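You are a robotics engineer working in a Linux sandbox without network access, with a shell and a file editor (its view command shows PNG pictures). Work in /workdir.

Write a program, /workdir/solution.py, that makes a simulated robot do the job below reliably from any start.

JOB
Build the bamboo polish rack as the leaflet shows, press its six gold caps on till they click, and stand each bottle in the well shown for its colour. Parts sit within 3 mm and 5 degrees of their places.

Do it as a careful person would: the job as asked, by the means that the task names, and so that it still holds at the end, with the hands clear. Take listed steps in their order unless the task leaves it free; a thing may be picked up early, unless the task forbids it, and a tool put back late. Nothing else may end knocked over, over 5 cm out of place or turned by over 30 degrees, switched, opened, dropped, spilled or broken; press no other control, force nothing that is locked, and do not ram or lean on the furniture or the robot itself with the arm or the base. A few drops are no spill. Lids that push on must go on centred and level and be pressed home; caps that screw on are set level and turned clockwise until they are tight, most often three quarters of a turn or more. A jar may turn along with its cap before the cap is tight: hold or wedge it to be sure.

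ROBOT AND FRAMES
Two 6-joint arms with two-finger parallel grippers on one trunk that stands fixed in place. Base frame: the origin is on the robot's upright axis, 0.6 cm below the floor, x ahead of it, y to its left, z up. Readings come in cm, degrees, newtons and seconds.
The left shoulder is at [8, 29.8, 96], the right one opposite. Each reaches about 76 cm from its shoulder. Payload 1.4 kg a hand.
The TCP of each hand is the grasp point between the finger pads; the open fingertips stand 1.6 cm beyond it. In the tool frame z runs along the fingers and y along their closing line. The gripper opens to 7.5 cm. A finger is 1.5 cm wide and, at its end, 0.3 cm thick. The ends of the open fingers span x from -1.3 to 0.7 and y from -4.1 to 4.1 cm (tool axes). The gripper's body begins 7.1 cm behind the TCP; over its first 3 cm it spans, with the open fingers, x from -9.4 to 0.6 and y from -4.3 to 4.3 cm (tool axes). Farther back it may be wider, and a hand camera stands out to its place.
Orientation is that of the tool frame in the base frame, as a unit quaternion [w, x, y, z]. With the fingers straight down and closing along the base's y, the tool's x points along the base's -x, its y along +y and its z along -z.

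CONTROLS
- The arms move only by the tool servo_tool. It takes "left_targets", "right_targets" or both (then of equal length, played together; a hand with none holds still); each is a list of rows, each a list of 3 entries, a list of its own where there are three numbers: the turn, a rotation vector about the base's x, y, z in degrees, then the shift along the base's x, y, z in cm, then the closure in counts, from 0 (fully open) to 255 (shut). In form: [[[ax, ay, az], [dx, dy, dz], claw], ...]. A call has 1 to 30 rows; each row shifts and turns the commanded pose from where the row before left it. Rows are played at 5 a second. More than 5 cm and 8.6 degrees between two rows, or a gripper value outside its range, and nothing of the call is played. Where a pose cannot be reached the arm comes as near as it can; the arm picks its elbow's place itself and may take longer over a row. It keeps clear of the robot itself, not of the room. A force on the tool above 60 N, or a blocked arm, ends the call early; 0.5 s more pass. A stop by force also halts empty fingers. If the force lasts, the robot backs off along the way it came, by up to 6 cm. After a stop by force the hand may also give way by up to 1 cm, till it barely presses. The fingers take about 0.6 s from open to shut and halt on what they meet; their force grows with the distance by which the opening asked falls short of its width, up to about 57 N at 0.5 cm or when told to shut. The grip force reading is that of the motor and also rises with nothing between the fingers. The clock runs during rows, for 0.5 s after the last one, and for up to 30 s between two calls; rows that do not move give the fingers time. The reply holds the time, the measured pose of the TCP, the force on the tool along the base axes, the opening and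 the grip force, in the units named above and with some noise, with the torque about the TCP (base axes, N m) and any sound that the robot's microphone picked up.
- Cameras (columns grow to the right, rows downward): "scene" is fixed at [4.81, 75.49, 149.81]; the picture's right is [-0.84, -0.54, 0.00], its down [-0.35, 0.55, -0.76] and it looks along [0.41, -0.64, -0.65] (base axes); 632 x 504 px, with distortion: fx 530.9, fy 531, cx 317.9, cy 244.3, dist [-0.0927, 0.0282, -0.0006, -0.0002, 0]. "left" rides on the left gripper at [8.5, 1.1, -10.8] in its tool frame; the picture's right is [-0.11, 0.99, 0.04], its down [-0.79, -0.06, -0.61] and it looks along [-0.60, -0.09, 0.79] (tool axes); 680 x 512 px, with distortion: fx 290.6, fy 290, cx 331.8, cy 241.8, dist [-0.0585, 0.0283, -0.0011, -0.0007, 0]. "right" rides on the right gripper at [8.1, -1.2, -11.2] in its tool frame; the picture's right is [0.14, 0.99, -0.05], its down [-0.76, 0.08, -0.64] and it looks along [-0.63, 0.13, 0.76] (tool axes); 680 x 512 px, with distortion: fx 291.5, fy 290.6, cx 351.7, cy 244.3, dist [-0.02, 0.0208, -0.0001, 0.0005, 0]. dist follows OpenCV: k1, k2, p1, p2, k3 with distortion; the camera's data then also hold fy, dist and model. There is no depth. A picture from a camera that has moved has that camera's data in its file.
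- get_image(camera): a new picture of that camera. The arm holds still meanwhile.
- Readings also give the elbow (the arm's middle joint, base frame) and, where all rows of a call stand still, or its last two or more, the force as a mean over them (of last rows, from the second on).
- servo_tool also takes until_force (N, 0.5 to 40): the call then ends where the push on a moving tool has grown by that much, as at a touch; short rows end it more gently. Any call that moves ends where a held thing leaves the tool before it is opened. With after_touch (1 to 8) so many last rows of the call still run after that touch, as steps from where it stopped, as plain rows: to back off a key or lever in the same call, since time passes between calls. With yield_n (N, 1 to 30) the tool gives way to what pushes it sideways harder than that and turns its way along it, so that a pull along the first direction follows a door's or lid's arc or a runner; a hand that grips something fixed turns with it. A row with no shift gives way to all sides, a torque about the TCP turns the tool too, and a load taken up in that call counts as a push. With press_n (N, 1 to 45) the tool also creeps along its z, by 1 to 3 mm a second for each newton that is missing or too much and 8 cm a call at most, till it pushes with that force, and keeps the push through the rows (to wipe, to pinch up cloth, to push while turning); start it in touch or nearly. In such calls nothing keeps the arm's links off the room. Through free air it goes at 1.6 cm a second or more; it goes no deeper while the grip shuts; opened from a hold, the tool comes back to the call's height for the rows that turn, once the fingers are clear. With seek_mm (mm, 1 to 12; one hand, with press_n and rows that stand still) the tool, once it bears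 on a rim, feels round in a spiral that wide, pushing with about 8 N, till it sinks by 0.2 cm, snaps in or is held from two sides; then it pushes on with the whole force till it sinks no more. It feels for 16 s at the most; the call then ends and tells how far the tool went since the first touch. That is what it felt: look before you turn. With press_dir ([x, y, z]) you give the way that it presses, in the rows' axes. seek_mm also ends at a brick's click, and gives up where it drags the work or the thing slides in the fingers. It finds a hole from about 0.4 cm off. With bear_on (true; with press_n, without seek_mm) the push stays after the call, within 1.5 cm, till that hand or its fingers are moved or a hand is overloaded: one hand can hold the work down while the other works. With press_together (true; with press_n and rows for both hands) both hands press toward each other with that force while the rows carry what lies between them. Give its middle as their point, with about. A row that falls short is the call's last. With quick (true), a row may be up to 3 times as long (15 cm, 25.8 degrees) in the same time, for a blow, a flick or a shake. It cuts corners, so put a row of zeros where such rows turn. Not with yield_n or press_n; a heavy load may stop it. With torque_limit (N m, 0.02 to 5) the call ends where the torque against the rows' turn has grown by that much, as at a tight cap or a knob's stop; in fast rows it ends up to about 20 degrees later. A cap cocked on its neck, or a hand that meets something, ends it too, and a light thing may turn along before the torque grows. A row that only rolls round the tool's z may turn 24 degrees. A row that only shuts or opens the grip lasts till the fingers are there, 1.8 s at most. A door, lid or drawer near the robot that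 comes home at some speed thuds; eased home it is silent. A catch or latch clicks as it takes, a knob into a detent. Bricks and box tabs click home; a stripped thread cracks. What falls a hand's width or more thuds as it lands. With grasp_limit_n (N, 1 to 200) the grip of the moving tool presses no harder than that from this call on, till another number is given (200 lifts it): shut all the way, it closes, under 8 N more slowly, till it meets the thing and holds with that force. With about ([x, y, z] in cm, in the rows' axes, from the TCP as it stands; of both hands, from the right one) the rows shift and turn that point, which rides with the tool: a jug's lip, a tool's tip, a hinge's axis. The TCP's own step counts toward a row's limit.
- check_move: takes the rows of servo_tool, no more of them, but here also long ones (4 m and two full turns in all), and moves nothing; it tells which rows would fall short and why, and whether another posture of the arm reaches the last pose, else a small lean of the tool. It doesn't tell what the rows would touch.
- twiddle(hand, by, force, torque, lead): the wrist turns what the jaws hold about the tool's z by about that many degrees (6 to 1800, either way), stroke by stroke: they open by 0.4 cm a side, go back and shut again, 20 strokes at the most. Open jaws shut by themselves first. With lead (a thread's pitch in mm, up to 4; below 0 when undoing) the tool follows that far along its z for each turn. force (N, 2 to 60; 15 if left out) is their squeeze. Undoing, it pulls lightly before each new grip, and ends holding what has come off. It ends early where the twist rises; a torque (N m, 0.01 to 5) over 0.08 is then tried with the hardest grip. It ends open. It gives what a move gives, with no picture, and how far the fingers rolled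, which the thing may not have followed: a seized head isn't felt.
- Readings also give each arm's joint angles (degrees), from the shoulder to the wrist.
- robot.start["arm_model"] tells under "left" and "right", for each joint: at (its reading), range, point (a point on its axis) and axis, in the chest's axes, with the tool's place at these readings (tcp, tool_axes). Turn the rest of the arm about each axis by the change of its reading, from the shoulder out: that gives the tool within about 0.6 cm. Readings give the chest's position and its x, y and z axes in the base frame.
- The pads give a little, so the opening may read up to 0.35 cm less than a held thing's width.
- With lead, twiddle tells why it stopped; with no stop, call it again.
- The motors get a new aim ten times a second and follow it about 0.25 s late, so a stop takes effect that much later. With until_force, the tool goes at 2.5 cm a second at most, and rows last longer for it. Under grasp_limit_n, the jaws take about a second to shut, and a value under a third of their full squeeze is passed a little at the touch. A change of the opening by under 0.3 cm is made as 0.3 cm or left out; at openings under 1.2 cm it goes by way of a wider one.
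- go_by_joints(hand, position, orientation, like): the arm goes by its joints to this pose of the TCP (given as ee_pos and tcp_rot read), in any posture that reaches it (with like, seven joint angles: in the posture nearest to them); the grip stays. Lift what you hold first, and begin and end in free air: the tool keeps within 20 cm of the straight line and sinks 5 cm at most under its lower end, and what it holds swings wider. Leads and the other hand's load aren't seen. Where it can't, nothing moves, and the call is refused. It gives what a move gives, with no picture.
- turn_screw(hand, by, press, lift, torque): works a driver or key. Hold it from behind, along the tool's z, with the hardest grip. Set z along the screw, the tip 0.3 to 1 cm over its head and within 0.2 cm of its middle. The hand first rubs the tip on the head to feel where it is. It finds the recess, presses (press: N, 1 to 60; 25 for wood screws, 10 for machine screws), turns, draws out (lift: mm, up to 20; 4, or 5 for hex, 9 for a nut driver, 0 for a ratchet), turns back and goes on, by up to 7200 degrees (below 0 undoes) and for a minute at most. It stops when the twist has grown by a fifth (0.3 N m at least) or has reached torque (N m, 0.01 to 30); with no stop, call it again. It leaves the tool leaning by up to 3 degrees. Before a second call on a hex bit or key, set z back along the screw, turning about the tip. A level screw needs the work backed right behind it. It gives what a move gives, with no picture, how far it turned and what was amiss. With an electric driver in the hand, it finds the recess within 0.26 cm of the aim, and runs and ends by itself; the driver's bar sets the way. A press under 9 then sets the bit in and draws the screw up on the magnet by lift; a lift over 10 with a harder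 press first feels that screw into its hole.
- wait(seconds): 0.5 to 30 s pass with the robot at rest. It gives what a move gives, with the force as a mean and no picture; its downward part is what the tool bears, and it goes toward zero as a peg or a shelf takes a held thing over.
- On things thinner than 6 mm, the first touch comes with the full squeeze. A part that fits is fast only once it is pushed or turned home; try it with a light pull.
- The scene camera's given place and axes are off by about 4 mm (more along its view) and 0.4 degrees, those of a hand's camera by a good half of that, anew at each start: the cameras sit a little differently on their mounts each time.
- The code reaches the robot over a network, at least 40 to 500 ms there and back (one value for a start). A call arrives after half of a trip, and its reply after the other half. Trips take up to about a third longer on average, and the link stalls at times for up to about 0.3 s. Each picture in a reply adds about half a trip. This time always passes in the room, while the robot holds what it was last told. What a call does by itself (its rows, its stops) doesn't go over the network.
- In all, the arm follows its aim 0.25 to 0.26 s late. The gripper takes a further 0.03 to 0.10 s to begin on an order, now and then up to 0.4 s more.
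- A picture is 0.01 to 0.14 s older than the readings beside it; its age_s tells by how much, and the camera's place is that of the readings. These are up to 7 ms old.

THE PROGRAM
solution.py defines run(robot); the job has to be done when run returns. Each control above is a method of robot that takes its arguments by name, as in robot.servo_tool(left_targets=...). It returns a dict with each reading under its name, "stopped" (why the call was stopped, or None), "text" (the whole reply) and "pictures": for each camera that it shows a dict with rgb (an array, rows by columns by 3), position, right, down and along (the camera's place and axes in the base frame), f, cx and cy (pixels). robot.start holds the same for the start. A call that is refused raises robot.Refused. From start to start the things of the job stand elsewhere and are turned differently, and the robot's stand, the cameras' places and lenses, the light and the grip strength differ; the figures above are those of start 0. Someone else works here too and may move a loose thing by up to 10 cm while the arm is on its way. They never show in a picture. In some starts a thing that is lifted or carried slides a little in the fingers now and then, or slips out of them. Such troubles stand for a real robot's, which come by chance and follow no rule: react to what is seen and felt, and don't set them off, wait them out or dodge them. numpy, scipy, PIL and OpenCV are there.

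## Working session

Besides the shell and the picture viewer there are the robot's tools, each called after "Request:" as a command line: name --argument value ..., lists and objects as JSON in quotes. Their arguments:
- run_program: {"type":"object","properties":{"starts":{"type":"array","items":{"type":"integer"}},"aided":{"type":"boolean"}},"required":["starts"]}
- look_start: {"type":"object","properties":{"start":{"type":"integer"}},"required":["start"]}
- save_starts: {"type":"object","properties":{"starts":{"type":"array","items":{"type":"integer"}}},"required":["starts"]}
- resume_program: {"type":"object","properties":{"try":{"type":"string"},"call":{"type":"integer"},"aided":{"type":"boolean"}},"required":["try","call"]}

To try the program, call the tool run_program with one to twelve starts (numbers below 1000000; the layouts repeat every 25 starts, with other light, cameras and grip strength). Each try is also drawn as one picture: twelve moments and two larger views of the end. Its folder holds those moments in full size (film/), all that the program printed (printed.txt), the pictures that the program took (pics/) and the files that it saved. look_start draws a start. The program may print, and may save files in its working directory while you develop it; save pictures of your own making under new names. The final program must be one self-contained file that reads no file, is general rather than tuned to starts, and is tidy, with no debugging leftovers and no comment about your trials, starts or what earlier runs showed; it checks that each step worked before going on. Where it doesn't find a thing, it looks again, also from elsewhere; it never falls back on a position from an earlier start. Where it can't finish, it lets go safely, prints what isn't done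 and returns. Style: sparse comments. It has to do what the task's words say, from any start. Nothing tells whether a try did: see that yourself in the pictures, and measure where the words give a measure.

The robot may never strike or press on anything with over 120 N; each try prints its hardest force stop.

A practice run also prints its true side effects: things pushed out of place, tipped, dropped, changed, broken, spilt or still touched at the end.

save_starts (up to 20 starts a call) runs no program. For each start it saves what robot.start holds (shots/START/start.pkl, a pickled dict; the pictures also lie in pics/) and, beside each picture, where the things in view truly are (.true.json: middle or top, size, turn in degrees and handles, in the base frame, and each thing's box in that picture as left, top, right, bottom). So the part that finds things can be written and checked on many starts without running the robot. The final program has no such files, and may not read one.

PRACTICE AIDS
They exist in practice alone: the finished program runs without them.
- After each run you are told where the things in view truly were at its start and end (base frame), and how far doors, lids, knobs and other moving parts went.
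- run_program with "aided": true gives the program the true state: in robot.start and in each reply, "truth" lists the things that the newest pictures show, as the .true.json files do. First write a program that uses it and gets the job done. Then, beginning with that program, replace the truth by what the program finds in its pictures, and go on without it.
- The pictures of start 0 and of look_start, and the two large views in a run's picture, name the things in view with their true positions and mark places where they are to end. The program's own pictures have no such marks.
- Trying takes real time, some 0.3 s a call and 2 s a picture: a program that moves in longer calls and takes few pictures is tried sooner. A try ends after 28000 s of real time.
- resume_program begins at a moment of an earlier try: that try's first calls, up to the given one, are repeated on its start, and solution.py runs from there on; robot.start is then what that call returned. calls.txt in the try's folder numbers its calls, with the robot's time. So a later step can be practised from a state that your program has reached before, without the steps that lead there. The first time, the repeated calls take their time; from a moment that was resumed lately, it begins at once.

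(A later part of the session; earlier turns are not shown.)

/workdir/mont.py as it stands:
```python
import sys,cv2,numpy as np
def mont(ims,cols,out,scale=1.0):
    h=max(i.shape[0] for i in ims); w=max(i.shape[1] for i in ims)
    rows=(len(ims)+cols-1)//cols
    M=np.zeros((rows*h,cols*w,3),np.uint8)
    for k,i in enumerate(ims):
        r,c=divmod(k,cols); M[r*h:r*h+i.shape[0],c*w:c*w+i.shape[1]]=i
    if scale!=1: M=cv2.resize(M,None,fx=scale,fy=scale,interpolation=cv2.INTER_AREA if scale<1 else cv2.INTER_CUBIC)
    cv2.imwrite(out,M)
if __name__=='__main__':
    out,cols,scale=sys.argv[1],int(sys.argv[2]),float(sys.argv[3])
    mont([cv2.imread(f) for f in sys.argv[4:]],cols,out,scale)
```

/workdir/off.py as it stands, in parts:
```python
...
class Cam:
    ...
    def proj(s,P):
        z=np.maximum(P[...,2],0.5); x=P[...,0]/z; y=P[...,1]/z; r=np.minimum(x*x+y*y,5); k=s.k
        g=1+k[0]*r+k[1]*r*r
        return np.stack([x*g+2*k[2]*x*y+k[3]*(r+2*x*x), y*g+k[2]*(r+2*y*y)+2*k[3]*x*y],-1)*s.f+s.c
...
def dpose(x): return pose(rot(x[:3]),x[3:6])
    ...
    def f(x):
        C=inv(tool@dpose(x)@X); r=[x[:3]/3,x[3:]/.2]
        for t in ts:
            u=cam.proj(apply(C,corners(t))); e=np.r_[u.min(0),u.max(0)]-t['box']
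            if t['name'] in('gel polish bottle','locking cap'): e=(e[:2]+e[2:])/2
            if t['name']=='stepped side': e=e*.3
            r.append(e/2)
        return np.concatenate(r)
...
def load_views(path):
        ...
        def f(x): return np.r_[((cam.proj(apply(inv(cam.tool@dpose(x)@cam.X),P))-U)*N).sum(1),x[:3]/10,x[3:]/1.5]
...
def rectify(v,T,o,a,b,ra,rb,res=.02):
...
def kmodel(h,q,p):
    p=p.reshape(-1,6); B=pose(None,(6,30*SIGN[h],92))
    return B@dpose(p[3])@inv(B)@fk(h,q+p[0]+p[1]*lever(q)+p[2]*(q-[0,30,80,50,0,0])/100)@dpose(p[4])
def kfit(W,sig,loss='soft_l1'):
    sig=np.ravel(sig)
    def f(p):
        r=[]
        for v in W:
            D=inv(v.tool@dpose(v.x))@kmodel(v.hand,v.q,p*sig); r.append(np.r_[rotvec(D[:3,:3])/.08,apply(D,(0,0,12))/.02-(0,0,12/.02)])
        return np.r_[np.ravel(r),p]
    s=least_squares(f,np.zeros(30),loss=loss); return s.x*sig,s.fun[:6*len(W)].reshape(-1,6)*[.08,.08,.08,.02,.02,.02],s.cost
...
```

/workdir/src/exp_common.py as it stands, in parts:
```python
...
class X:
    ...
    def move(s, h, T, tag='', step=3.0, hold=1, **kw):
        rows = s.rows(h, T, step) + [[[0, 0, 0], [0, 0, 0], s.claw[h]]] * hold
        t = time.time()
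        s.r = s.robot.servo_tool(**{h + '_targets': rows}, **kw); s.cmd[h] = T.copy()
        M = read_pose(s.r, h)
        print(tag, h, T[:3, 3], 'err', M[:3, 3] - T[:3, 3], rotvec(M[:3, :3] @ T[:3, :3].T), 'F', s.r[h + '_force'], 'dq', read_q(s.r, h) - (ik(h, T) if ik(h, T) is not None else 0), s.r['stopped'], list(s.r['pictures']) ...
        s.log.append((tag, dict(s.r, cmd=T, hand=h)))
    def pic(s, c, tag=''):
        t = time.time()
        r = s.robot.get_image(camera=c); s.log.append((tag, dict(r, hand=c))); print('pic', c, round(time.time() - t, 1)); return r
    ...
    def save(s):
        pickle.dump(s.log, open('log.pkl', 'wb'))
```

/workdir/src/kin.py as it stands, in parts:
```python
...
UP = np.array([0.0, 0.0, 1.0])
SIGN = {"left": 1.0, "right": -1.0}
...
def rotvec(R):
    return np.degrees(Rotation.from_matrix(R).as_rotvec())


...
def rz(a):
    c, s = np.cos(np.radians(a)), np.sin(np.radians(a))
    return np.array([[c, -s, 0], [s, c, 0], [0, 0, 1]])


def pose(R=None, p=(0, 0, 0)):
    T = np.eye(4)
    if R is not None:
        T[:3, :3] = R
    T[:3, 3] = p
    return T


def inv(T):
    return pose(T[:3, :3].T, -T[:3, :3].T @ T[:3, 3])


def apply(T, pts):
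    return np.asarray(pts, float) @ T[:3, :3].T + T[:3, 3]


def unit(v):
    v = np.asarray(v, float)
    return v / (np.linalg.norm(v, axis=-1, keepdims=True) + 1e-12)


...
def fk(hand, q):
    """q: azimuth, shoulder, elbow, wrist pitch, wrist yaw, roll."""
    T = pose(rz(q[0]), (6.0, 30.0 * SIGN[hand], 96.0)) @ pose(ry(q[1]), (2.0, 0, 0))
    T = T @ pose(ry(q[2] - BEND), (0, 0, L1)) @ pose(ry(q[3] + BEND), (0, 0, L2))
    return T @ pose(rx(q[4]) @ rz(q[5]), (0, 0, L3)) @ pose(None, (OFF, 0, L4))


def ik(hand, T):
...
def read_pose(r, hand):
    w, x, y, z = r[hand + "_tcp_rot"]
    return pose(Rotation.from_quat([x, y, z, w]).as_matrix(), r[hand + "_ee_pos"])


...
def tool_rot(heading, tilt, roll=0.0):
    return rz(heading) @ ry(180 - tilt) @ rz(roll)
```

View /workdir/v/m1.png

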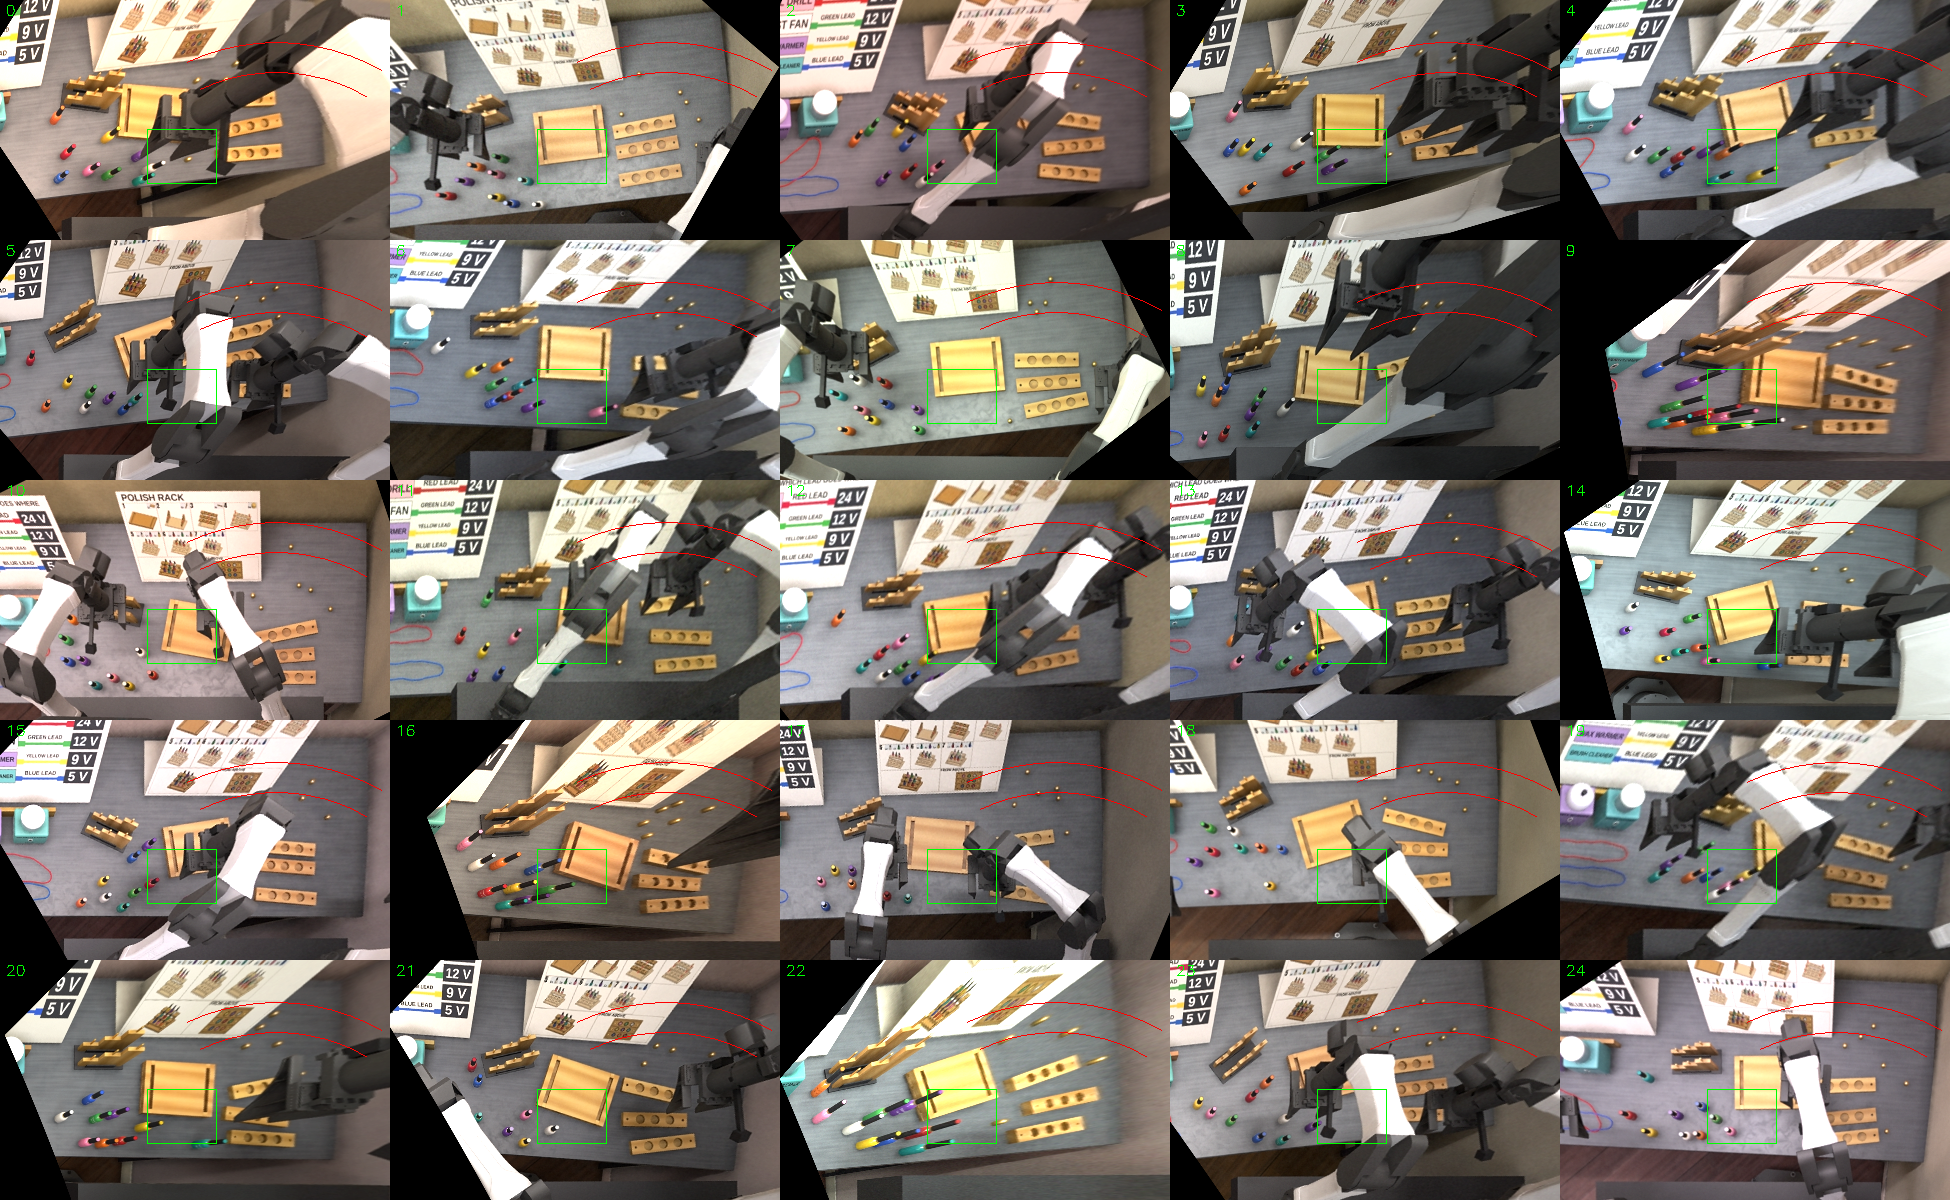

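```bash
cd /workdir && cat > mkcal.py <<'E'
from off import *
import inspect
st=sys.argv[1]
V,objs,g=pickle.load(open(f'v/k{st}.pkl','rb')); cal={}
for h in SIGN:
    W=[v for v in V if v.hand==h and v.tag=='view' and v.n>200]
    p=kfit(W,[[1,1,1,4,3,3],[0,1,1,8,8,3],[0]*6,[.3,1,0,2,2,2],[.3,.3,.3,.2,.2,.2]])[0]; p[24:]=0; cal[h]=p.round(4).tolist()
open('src/exp_cal.py','w').write(f"CAL={cal}\nOBJ={[(n,T.round(4).tolist()) for n,T in objs]}\n"+''.join(inspect.getsource(f) for f in(dpose,lever,kmodel))+'''
import sys
OUT=open('out.txt','w')
_print=print
def print(*a): _print(*a,file=OUT,flush=True)
S=np.linalg.norm(np.array(OBJ[0][1])[:3,0])
def rigid(T):
    T=np.array(T); T[:3,:3]=rz(np.degrees(np.arctan2(T[1,0],T[0,0]))); return T
OBJ=[(n,rigid(T)) for n,T in OBJ]
def true(h,T): return kmodel(h,ik(h,T),np.array(CAL[h]))
def aim(h,T):
    A=T.copy()
    for _ in range(8): A=A@inv(true(h,A))@T
    return A
def go(x,h,T,tag='go',**kw):
    x.move(h,aim(h,T),tag,**kw); M=true(h,read_pose(x.r,h)); print('    true',M[:3,3],'torque',x.r[h+'_ft_torque'],'w',x.r[h+'_grip_width'], extra(x.r)); return M
def extra(r): return [l for l in r['text'].split('\\n') if not l.startswith(('left_','right_','chest','clock','left joints','right joints'))]
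def grip(x,h,c,**kw):
    x.claw[h]=c; x.r=x.robot.servo_tool(**{h+'_targets':[[[0,0,0],[0,0,0],c]]*2},**kw); x.log.append(('grip',dict(x.r,hand=h))); print('grip',c,x.r[h+'_grip_width'],x.r[h+'_grasp_force'],extra(x.r))
def path(x,h,Ts,tag='path',**kw):
    rows=[]
    for T in Ts: rows+=x.rows(h,T); x.cmd[h]=T.copy()
    x.r=x.robot.servo_tool(**{h+'_targets':rows},**kw); x.log.append((tag,dict(x.r,hand=h,cmd=T)))
def up(T,d): return pose(None,(0,0,d))@T
def fine(x,h,T,n=3,b=None):
    q=ik(h,aim(h,T)); s=np.sign(ik(h,aim(h,up(T,-.5)))-q); b=np.zeros(6) if b is None else b
    for i in range(n):
        c=q+b+s*.28
        path(x,h,[fk(h,c-s*k) for k in(1.2,1.2,.7,.3,.1,0)],'fine')
        M=read_pose(x.r,h); b=b+q-ik(h,M); M=true(h,M); print('fine',i,M[:3,3]-T[:3,3],rotvec(M[:3,:3]@T[:3,:3].T),x.r[h+'_force'])
    return b
''')
E
python3 mkcal.py 1; cat > src/exp3.py <<'E'
def run(robot):
    x = X(robot); B = OBJ[0][1]; h = 'left'; rng = np.random.default_rng(0)
    try:
        x.move('right', pose(tool_rot(0, 0), (28, -30, 97)), 'park')
        grip(x, h, 128); x.pic(h, 'half'); grip(x, h, 200); grip(x, h, 255); x.pic(h, 'shut')
        for tilt in (10, 32):
            R = tool_rot(-36, tilt); P = apply(B, (0, -3, 1.6 * S)); T = pose(R, P - R[:, 2] * 1.6)
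            go(x, h, up(T, 12)); go(x, h, up(T, 3))
            b = fine(x, h, up(T, 1))
            for i in range(3): b = fine(x, h, pose(None, rng.normal(0, .1, 3)) @ up(T, 1), 1, b)
            x.pic(h, 'hover')
            for d in (.6, .3, 0, -.3, -.6, -1, -1.5, -2, -3, -4):
                go(x, h, up(T, d), 'press %g' % d, hold=0)
                if d in (-1, -2, -4): x.pic(h, 'press')
                if abs(x.r[h + '_force'][2]) > 40: x.pic(h, 'press'); break
            go(x, h, up(T, 12))
        R = B[:3, :3] @ tool_rot(90, 0); T = pose(R, apply(B, (-10.9 * S, -2, 1.6 * S + .9)))
        grip(x, h, 170); go(x, h, up(T, 12)); go(x, h, up(T, 3)); fine(x, h, up(T, 1.5), 2); x.pic(h, 'rim'); go(x, h, T, step=.5); grip(x, h, 255); x.pic(h, 'rim')
        T = pose(None, (-7, -1, 0)) @ T
        go(x, h, T, 'drag', step=.7, until_force=20); x.pic(h, 'rim'); grip(x, h, 170)
        x.cmd[h] = read_pose(x.r, h); x.move(h, up(x.cmd[h], 14)); x.pic(h, 'after')
        x.move(h, pose(tool_rot(0, 0), (28, 30, 97)), 'park')
        h = 'right'; T = pose(tool_rot(3, 58), (73, -26, B[2, 3]))
        go(x, h, pose(tool_rot(3, 40), (55, -28, 90))); go(x, h, up(T, 8))
        for d in (6, 5, 4.5, 4, 3.5, 3, 2.5, 2, 1.5, 1, .5):
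            go(x, h, up(T, d), 'low %g' % d, hold=0)
            if x.r[h + '_force'][2] > 12: break
        x.pic(h, 'low'); x.pic('scene'); go(x, h, up(T, 12))
    finally:
        x.save()
E
cat src/kin.py src/exp_common.py src/exp_cal.py src/exp3.py > solution.py
```

```text
(no output)
```

Request:
run_program --starts '[1]' --aided true

```text
start 1: the program ran to its end; ended at 96 s after 83 calls; force stops 0; side effects: none; picture: runs/007_start1/film.png
truly, at the start (base frame, cm): rack base middle [45.7, 0.7, 74.6], turned -83.0 degrees; stepped side middle [49.4, 28.3, 79.1], turned -164.0 degrees; stepped side middle [54.2, 29.6, 79.1], turned -164.0 degrees; bamboo shelf middle [32.1, -25.7, 74.4], turned -81.0 degrees; gel polish bottle middle [30.4, 34.5, 77.2], turned 55.0 degrees; gel polish bottle middle [30.4, 14.8, 77.2], turned 177.0 degrees; gel polish bottle middle [23.0, 19.4, 77.2], turned -110.0 degrees; bamboo shelf middle [41.5, -24.8, 74.4], turned -80.0 degrees; gel polish bottle middle [35.1, 30.7, 77.2], turned -147.0 degrees; gel polish bottle middle [37.9, 23.0, 77.2], turned 145.0 degrees; gel polish bottle middle [25.7, 40.5, 77.2], turned 89.0 degrees; bamboo shelf middle [48.4, -23.7, 74.4], turned -79.0 degrees; gel polish bottle middle [25.0, 24.2, 77.2], turned 152.0 degrees; gel polish bottle middle [32.6, 24.2, 77.2], turned 56.0 degrees; gel polish bottle middle [22.5, 10.4, 77.2], turned -122.0 degrees; locking cap middle [59.9, -35.9, 74.6], turned -13.0 degrees
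truly, at the end (base frame, cm): rack base middle [42.3, -0.1, 74.6], turned -80.0 degrees; stepped side middle [49.4, 28.3, 79.1], turned -164.0 degrees; stepped side middle [54.2, 29.6, 79.1], turned -164.0 degrees; bamboo shelf middle [32.1, -25.7, 74.4], turned -81.0 degrees; gel polish bottle middle [30.4, 34.5, 77.2], turned 55.0 degrees; gel polish bottle middle [30.4, 14.8, 77.2], turned 177.0 degrees; gel polish bottle middle [23.0, 19.4, 77.2], turned -110.0 degrees; bamboo shelf middle [41.5, -24.8, 74.4], turned -80.0 degrees; gel polish bottle middle [35.1, 30.7, 77.2], turned -147.0 degrees; gel polish bottle middle [37.9, 23.0, 77.2], turned 145.0 degrees; gel polish bottle middle [25.7, 40.5, 77.2], turned 89.0 degrees; bamboo shelf middle [48.4, -23.7, 74.4], turned -79.0 degrees; gel polish bottle middle [25.0, 24.2, 77.2], turned 152.0 degrees; gel polish bottle middle [32.6, 24.2, 77.2], turned 56.0 degrees; gel polish bottle middle [22.5, 10.4, 77.2], turned -122.0 degrees; locking cap middle [59.9, -35.9, 74.6], turned -13.0 degrees
```

```bash
cd /workdir; d=$(ls -d runs/*_start1 | tail -1); echo $d; cat $d/out.txt | sed 's/ None \[\] .*//; s/dq \[.*\]//' | awk '/^    true/{printf "%s\n",$0;next} /^(go|press|low|drag)/{printf "%s",$0;next} {print}' | grep -v '^go\|^pic' | tr -s ' '; ls $d/pics | grep png | tr '\n' ' '
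```

```text
runs/007_start1
park right [ 28. -30. 97.] err [ 0.03 -0.04 -0.19] [0.11 0.11 0. ] F [-1.0, -1.2, -1.4] 
grip 128 3.7 0.0 []
grip 200 1.61 0.1 []
grip 255 0.0 38.7 []
fine 0 [-0.11 -0.06 -0.03] [ 0.04 -0.1 -0.05] [0.5, 0.3, 0.4]
fine 1 [-0.01 0.05 -0.06] [-0.18 -0.02 -0.06] [0.0, 0.5, 0.6]
fine 2 [ 0.02 -0.02 0.07] [ 0.08 0.01 -0.16] [0.5, -0.9, 0.0]
fine 0 [ 0.01 -0.1 0.03] [-0.06 0.05 0.16] [1.3, -0.9, 0.9]
fine 0 [-0.12 0.05 -0.16] [ 0.1 0.12 -0.06] [-1.5, 1.4, 1.2]
fine 0 [ 0.05 -0.03 0.09] [-0.1 -0.16 -0.16] [2.0, -1.6, -0.2]
press 0.6 left [42.28 0.11 77.7 ] err [-0.02 0.05 0.18] [-0.22 -0.14 -0.06] F [5.7, -4.3, -2.4] true [42.49 0.53 77.74] torque [0.03, 0.02, 0.02] w 0.0 []
press 0.3 left [42.28 0.1 77.4 ] err [-0.03 -0.02 0.3 ] [-0.25 -0.26 -0.19] F [1.0, -0.2, 1.2] true [42.48 0.46 77.56] torque [0.04, 0.0, -0.02] w 0.0 []
press 0 left [42.27 0.1 77.1 ] err [-0.05 -0. 0.3 ] [-0.06 -0.07 -0.16] F [1.0, 0.8, 0.7] true [42.45 0.48 77.26] torque [0.0, 0.05, -0.03] w 0.0 []
press -0.3 left [42.27 0.1 76.8 ] err [ 0.04 -0.01 0.54] [-0.25 -0.25 -0.05] F [3.6, -2.3, 0.1] true [42.54 0.47 77.2 ] torque [0.02, 0.06, -0.01] w 0.0 []
press -0.6 left [42.27 0.1 76.5 ] err [0.02 0. 0.78] [-0.25 -0.25 -0.05] F [1.1, -0.2, 3.8] true [42.52 0.48 77.14] torque [0.03, 0.05, 0.0] w 0.0 []
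press -1 left [42.27 0.1 76.1 ] err [0.06 0.05 1.16] [-0.25 -0.25 -0.05] F [-0.5, -0.8, 4.6] true [42.56 0.53 77.12] torque [0.0, 0.01, 0.01] w 0.0 []
press -1.5 left [42.27 0.09 75.6 ] err [ 0.01 -0.02 1.61] [-0.25 -0.26 -0.19] F [0.4, 1.1, 6.5] true [42.51 0.45 77.07] torque [0.0, 0.09, -0.02] w 0.0 []
press -2 left [42.26 0.09 75.1 ] err [-0. -0.05 2.07] [-0.21 -0.15 -0.2 ] F [-3.3, 3.8, 8.0] true [42.49 0.42 77.03] torque [0.01, 0.03, -0.03] w 0.0 []
press -3 left [42.26 0.08 74.1 ] err [0.04 0.01 3.03] [-0.25 -0.25 -0.05] F [-2.6, 1.7, 9.8] true [42.53 0.47 76.99] torque [0.11, 0.07, 0.04] w 0.0 []
press -4 left [42.25 0.07 73.1 ] err [ 0.14 -0.02 3.98] [-0.28 -0.36 -0.05] F [-1.3, 2.3, 12.5] true [42.62 0.43 76.94] torque [0.17, 0.1, 0.03] w 0.0 []
fine 0 [-0.2 -0.1 -0.02] [ 0.05 -0.04 -0.04] [0.6, 0.4, 0.3]
fine 1 [0.08 0. 0.06] [-0.12 -0.08 0.05] [-0.3, 1.6, 0.8]
fine 2 [ 0.04 -0.06 0.01] [-0.17 0.02 -0.13] [1.0, -0.5, 1.0]
fine 0 [-0.04 -0.03 -0.06] [ 0.16 -0.07 -0.01] [-0.3, 0.4, 1.8]
fine 0 [0.05 0.01 0.03] [-0.02 0.11 -0.08] [2.3, -0.4, -0.8]
fine 0 [-0.06 -0.06 -0.04] [-0.15 0.02 0.25] [0.3, 1.0, 0.8]
press 0.6 left [41.84 0.41 77.64] err [-0.11 0. 0.2 ] [-0.12 0.14 -0.11] F [-0.4, 0.1, -0.2] true [41.94 0.82 77.54] torque [-0.03, 0.0, 0.04] w 0.0 []
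press 0.3 left [41.84 0.4 77.34] err [-0.05 0.02 0.17] [-0.12 0.14 -0.11] F [-0.8, 0.7, 2.6] true [42. 0.83 77.21] torque [0.05, 0.09, 0.02] w 0.0 []
press 0 left [41.83 0.4 77.04] err [ 0.02 -0.15 0.44] [-0.34 -0.17 -0.14] F [-0.4, 0.1, 1.6] true [42.06 0.66 77.18] torque [-0.01, 0.01, 0.0] w 0.0 []
press -0.3 left [41.83 0.4 76.74] err [ 0.17 -0.24 0.74] [-0.62 -0.57 -0.04] F [0.7, 0.1, 1.0] true [42.21 0.57 77.18] torque [0.0, 0.04, 0.04] w 0.0 []
press -0.6 left [41.83 0.4 76.44] err [ 0.29 -0.28 0.99] [-0.8 -0.78 -0.08] F [-1.6, 1.2, 4.9] true [42.33 0.53 77.12] torque [0.04, 0.02, -0.02] w 0.0 []
press -1 left [41.83 0.4 76.03] err [ 0.44 -0.43 1.4 ] [-1.12 -1.06 -0.14] F [-2.4, 1.3, 3.9] true [42.48 0.37 77.12] torque [0.05, 0.07, 0.03] w 0.0 []
press -1.5 left [41.82 0.39 75.53] err [ 0.68 -0.63 1.87] [-1.59 -1.67 -0.08] F [-2.2, 2.0, 5.2] true [42.71 0.16 77.08] torque [0.05, 0.05, 0.02] w 0.0 []
press -2 left [41.82 0.39 75.03] err [ 0.95 -0.84 2.35] [-2.02 -2.29 -0.13] F [-2.8, 2.2, 7.0] true [42.98 -0.05 77.05] torque [0.08, 0.06, 0.03] w 0.0 []
press -3 left [41.81 0.39 74.03] err [ 1.57 -1.25 3.32] [-3.02 -3.49 -0.15] F [-1.1, 0.0, 6.6] true [43.58 -0.47 77. ] torque [0.08, 0.1, 0.09] w 0.0 []
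press -4 left [41.81 0.38 73.02] err [ 2.2 -1.92 4.23] [-4.4 -5.37 -0.12] F [-4.4, 4.0, 10.4] true [44.21 -1.16 76.88] torque [0.14, 0.08, 0.01] w 0.0 []
grip 170 2.51 0.1 []
fine 0 [-0.21 -0.1 -0.04] [-0.1 0.14 -0.12] [2.5, -0.5, -0.6]
fine 1 [ 0.14 -0.13 0.14] [ 0.04 -0.31 0.23] [-0.1, 0.6, 1.1]
grip 255 1.66 49.9 []
drag left [35.32 9.48 76.38] err [ 2.64 -0. 0.16] [ 0.09 -5.55 2.33] F [4.7, -0.1, 1.5] true [38.09 9.86 76.44] torque [0.03, -0.07, 0.15] w 1.68 []
grip 170 2.46 0.5 []
 left [35.84 9.48 90.44] err [-0.58 0.14 -0.43] [ 0.58 1.41 -0.49] F [3.7, -1.3, -0.9] 
park left [28. 30. 97.] err [-0.35 -0.13 -0.14] [ 0.11 1.38 -0.57] F [1.0, 0.7, -0.2] 
low 6 right [ 73.19 -25.92 80.32] err [-0.13 -0.17 0.29] [-0.06 -0.11 -0.24] F [-1.2, 0.2, 0.6] true [ 72.86 -26.16 80.13] torque [0.0, 0.04, 0.02] w 7.5 []
low 5 right [ 73.19 -25.93 79.32] err [-0.06 -0.18 0.43] [-0.06 -0.11 -0.24] F [-1.1, -0.5, 1.0] true [ 72.93 -26.18 79.27] torque [0.0, 0.03, 0.01] w 7.5 []
low 4.5 right [ 73.2 -25.93 78.82] err [-0.1 -0.17 0.2 ] [-0.11 -0.11 -0.14] F [-1.8, 0.7, 1.4] true [ 72.9 -26.17 78.55] torque [-0.02, 0.06, 0.04] w 7.5 []
low 4 right [ 73.2 -25.93 78.32] err [-0.05 -0.19 0.24] [-0.11 -0.11 -0.14] F [-3.2, -0.3, 1.5] true [ 72.95 -26.19 78.09] torque [-0.02, 0.02, 0.04] w 7.5 []
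low 3.5 right [ 73.2 -25.93 77.82] err [ 0.03 -0.17 0.53] [-0.01 -0.36 -0.09] F [-0.7, -0.8, 1.0] true [ 73.03 -26.17 77.87] torque [-0.02, 0.02, 0.04] w 7.5 []
low 3 right [ 73.2 -25.93 77.32] err [-0.07 -0.12 0.3 ] [-0.02 -0.1 -0.09] F [-0.8, -1.3, 0.9] true [ 72.93 -26.12 77.15] torque [-0.01, 0.08, 0.01] w 7.5 []
low 2.5 right [ 73.2 -25.93 76.81] err [-0.1 -0.12 0.21] [-0.02 -0.1 -0.09] F [-4.6, -0.2, 1.2] true [ 72.9 -26.12 76.55] torque [-0.03, 0.0, 0.02] w 7.5 []
low 2 right [ 73.2 -25.93 76.31] err [-0.14 -0.08 0.13] [-0.12 0.05 -0.15] F [-3.0, -1.3, 1.8] true [ 72.86 -26.08 75.97] torque [0.01, 0.05, -0.02] w 7.5 []
low 1.5 right [ 73.2 -25.93 75.81] err [ 0. -0.04 0.59] [-0.11 -0.1 -0.14] F [-2.8, -0.8, 1.9] true [ 73. -26.04 75.93] torque [0.0, 0.05, 0.02] w 7.5 []
low 1 right [ 73.19 -25.93 75.31] err [ 0.3 -0.11 1.2 ] [-0.1 -0.61 -0.14] F [-5.1, 0.4, 4.5] true [ 73.3 -26.11 76.03] torque [-0.03, 0.39, -0.05] w 7.5 []
low 0.5 right [ 73.19 -25.93 74.81] err [ 0.31 -0.08 1.58] [-0.11 -0.36 -0.14] F [-5.9, -0.5, 5.9] true [ 73.31 -26.08 75.91] torque [-0.07, 0.78, -0.02] w 7.5 []
000_left.png 000_right.png 000_scene.png 003_left.png 007_left.png 018_left.png 026_left.png 030_left.png 033_left.png 046_left.png 054_left.png 057_left.png 061_left.png 070_left.png 073_left.png 076_left.png 079_left.png 097_right.png 098_scene.png 
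```

```bash
cd /workdir
cat > t9.py <<'E'
from off import *
log,V=load_views('runs/005_start1/log.pkl')
K,objs,g=pickle.load(open('v/k1.pkl','rb')); s=np.linalg.norm(objs[0][1][:3,0])
W=[]
for k in K:
    v=[v for v in V if np.allclose(v.T,k.T)][0]; k.rgb=v.rgb; k.mask=v.mask; W.append(k)
def best(P,n):
    c=[]
    for v in W:
        C=v.tool@dpose(v.x)@v.X; Q=apply(inv(C),np.array([P+UP*d for d in(-4,0,4)])); u=v.proj(Q)
        if Q[:,2].min()>3 and (u>20).all() and (u<[660,340]).all() and not v.mask[u[:,1].astype(int),u[:,0].astype(int)].any() and v.tag=='view':
            d=C[:3,3]-P; c.append((np.linalg.norm(d)**2/np.hypot(*d[:2]),v,d))
    return sorted(c,key=lambda c:c[0])[:n]
ims=[]
B=[(c,t) for t in log[0][1]['truth'] if 'bottle' in t['name'] for c in best(np.array(t['centre']),1)]
for (_,v,d),t in sorted(B,key=lambda b:b[0][0])[:5]:
    print(d,np.degrees(np.arctan2(d[2],np.hypot(*d[:2]))))
    ims.append(rectify(v,pose(np.eye(3)*s,(*t['centre'][:2],objs[0][1][2,3])),(0,0,0),unit(np.cross(UP,d)),UP,(-2.5,2.5),(-1.5,8.5),.015))
cv2.imwrite('v/m1.png',np.hstack(ims))
P='runs/007_start1/pics/'
mont([cv2.imread(P+f) for f in('018_left.png','073_left.png','097_right.png')],3,'v/m2.png',.9)
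E
python3 t9.py
```

```text
[-5.17 14.95 17.12] 47.25546290287339
[ 2.33 23.15 17.12] 36.338545340246725
[ -5.98 -12.26  17.64] 52.2926772835764
[-10.68  -8.46  17.64] 52.32409349192366
[  3.3  -29.62  19.69] 33.45243936806801
```

View /workdir/v/m1.png

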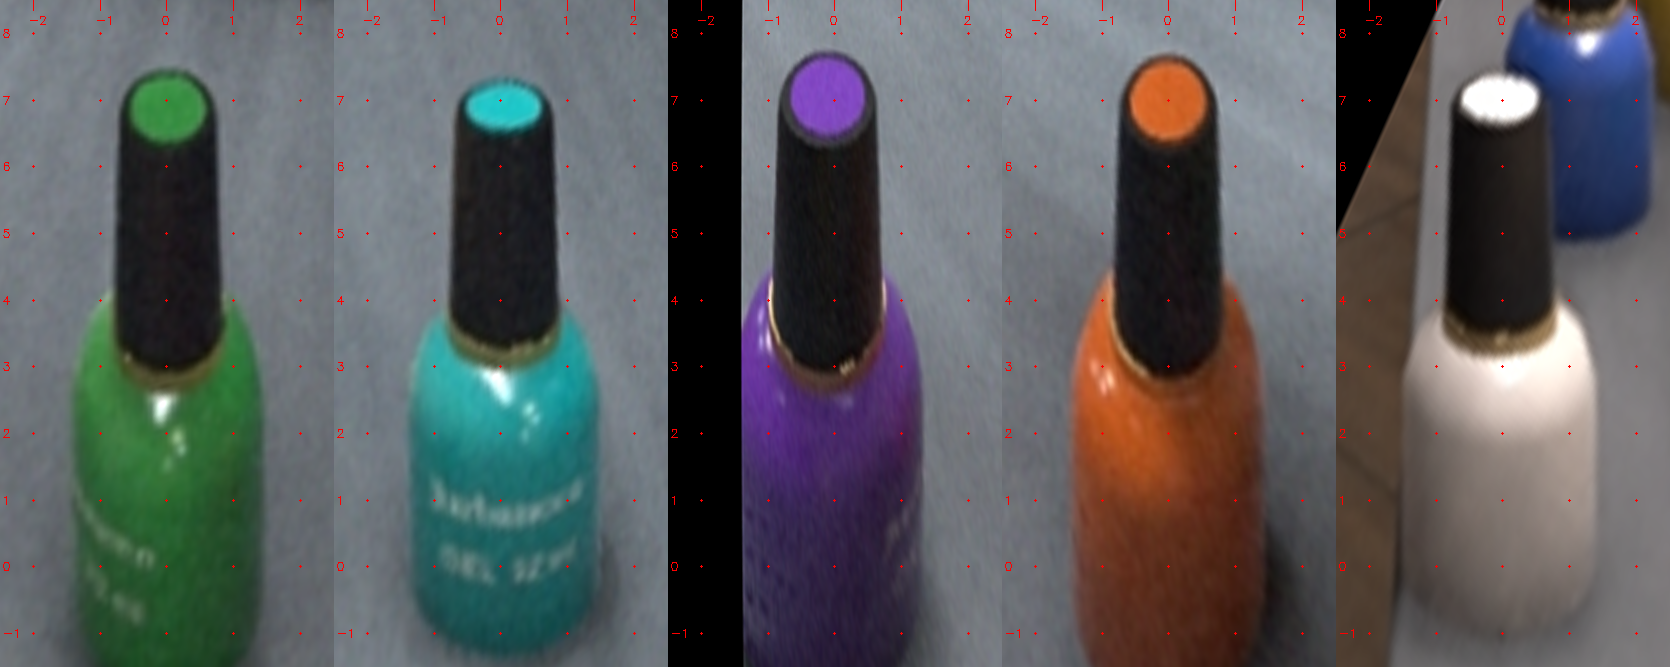

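View /workdir/v/m2.png

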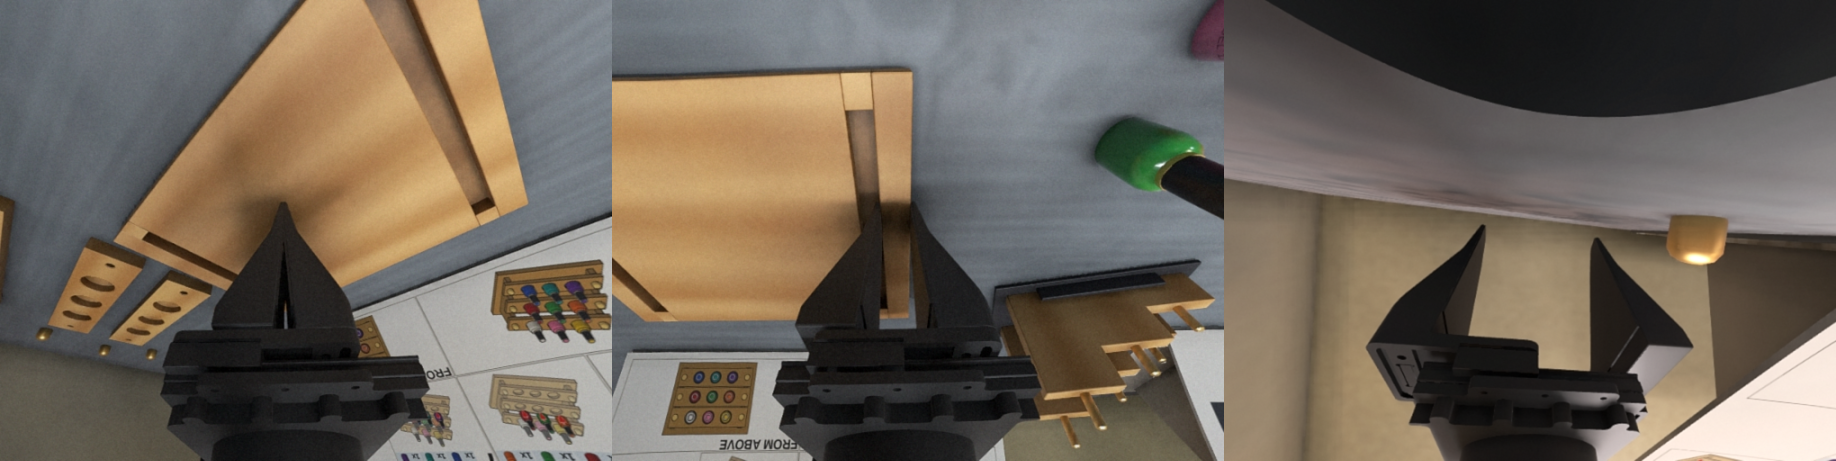

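```bash
cd /workdir && cat > t10.py <<'E'
from off import *
log,V=load_views('runs/007_start1/log.pkl')
K,objs,g=pickle.load(open('v/k1.pkl','rb')); X={}
for h in SIGN:
    W=[v for v in K if v.hand==h and v.tag=='view' and v.n>200]
    p=kfit(W,[[1,1,1,4,3,3],[0,1,1,8,8,3],[0]*6,[.3,1,0,2,2,2],[.3,.3,.3,.2,.2,.2]])[0]; X[h]=dpose(p[24:])@W[0].X; print(p[24:])
_,V2=load_views('runs/005_start1/log.pkl')
ims=[]
for v in (V2[3],[v for v in V if v.tag=='rim'][1]):
    v.x=np.zeros(6); v.tool=np.eye(4); v.X=X[v.hand]; v.rgb=(255*(v.rgb/255.)**.6).astype(np.uint8)
    ims.append(rectify(v,np.eye(4),(.6,0,0),(0,1,0),(0,0,1),(-7.5,7.5),(-12,3),.022))
c=cv2.imread('runs/007_start1/pics/097_right.png')[225:310,480:570]
ims.append(cv2.resize(c,None,fx=7,fy=7,interpolation=cv2.INTER_CUBIC))
mont(ims,3,'v/m1.png')
v=V[-1]; v.X=X['right']; v.x=np.zeros(6)
u=np.array([[524,240.],[524,293]]); d=cv2.undistortPoints(u[:,None],np.array([[v.f[0],0,v.c[0]],[0,v.f[1],v.c[1]],[0,0,1]]),np.array(v.k))[:,0]
C=v.tool@v.X; D=np.c_[d,[1,1]]@C[:3,:3].T; D/=np.hypot(D[:,0],D[:,1])[:,None]; t=1.55/(D[1,2]-D[0,2]); print(t,D)
a=rectify(v,pose(None,C[:3,3]+t*D[0]),(0,0,0),unit(np.cross(UP,D[0])),UP,(-1.5,1.5),(-.6,2.2),.005)
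b=cv2.imread('shots/9/pics/000_scene.png')[0:280,230:510]; b=(255*(b/255.)**.6).astype(np.uint8)
e=cv2.imread('shots/22/pics/000_scene.png'); e=(255*(e/255.)**.6).astype(np.uint8)
mont([a,cv2.resize(b,None,fx=2,fy=2,interpolation=cv2.INTER_CUBIC),e],3,'v/m2.png')
E
python3 t10.py
```

```text
[-0.11  0.04  0.04 -0.04 -0.4   0.08]
[-0.07 -0.11  0.   -0.09  0.05  0.  ]
8.791633179053232 [[ 0.72  0.69 -0.11]
 [ 0.71  0.71  0.07]]
```

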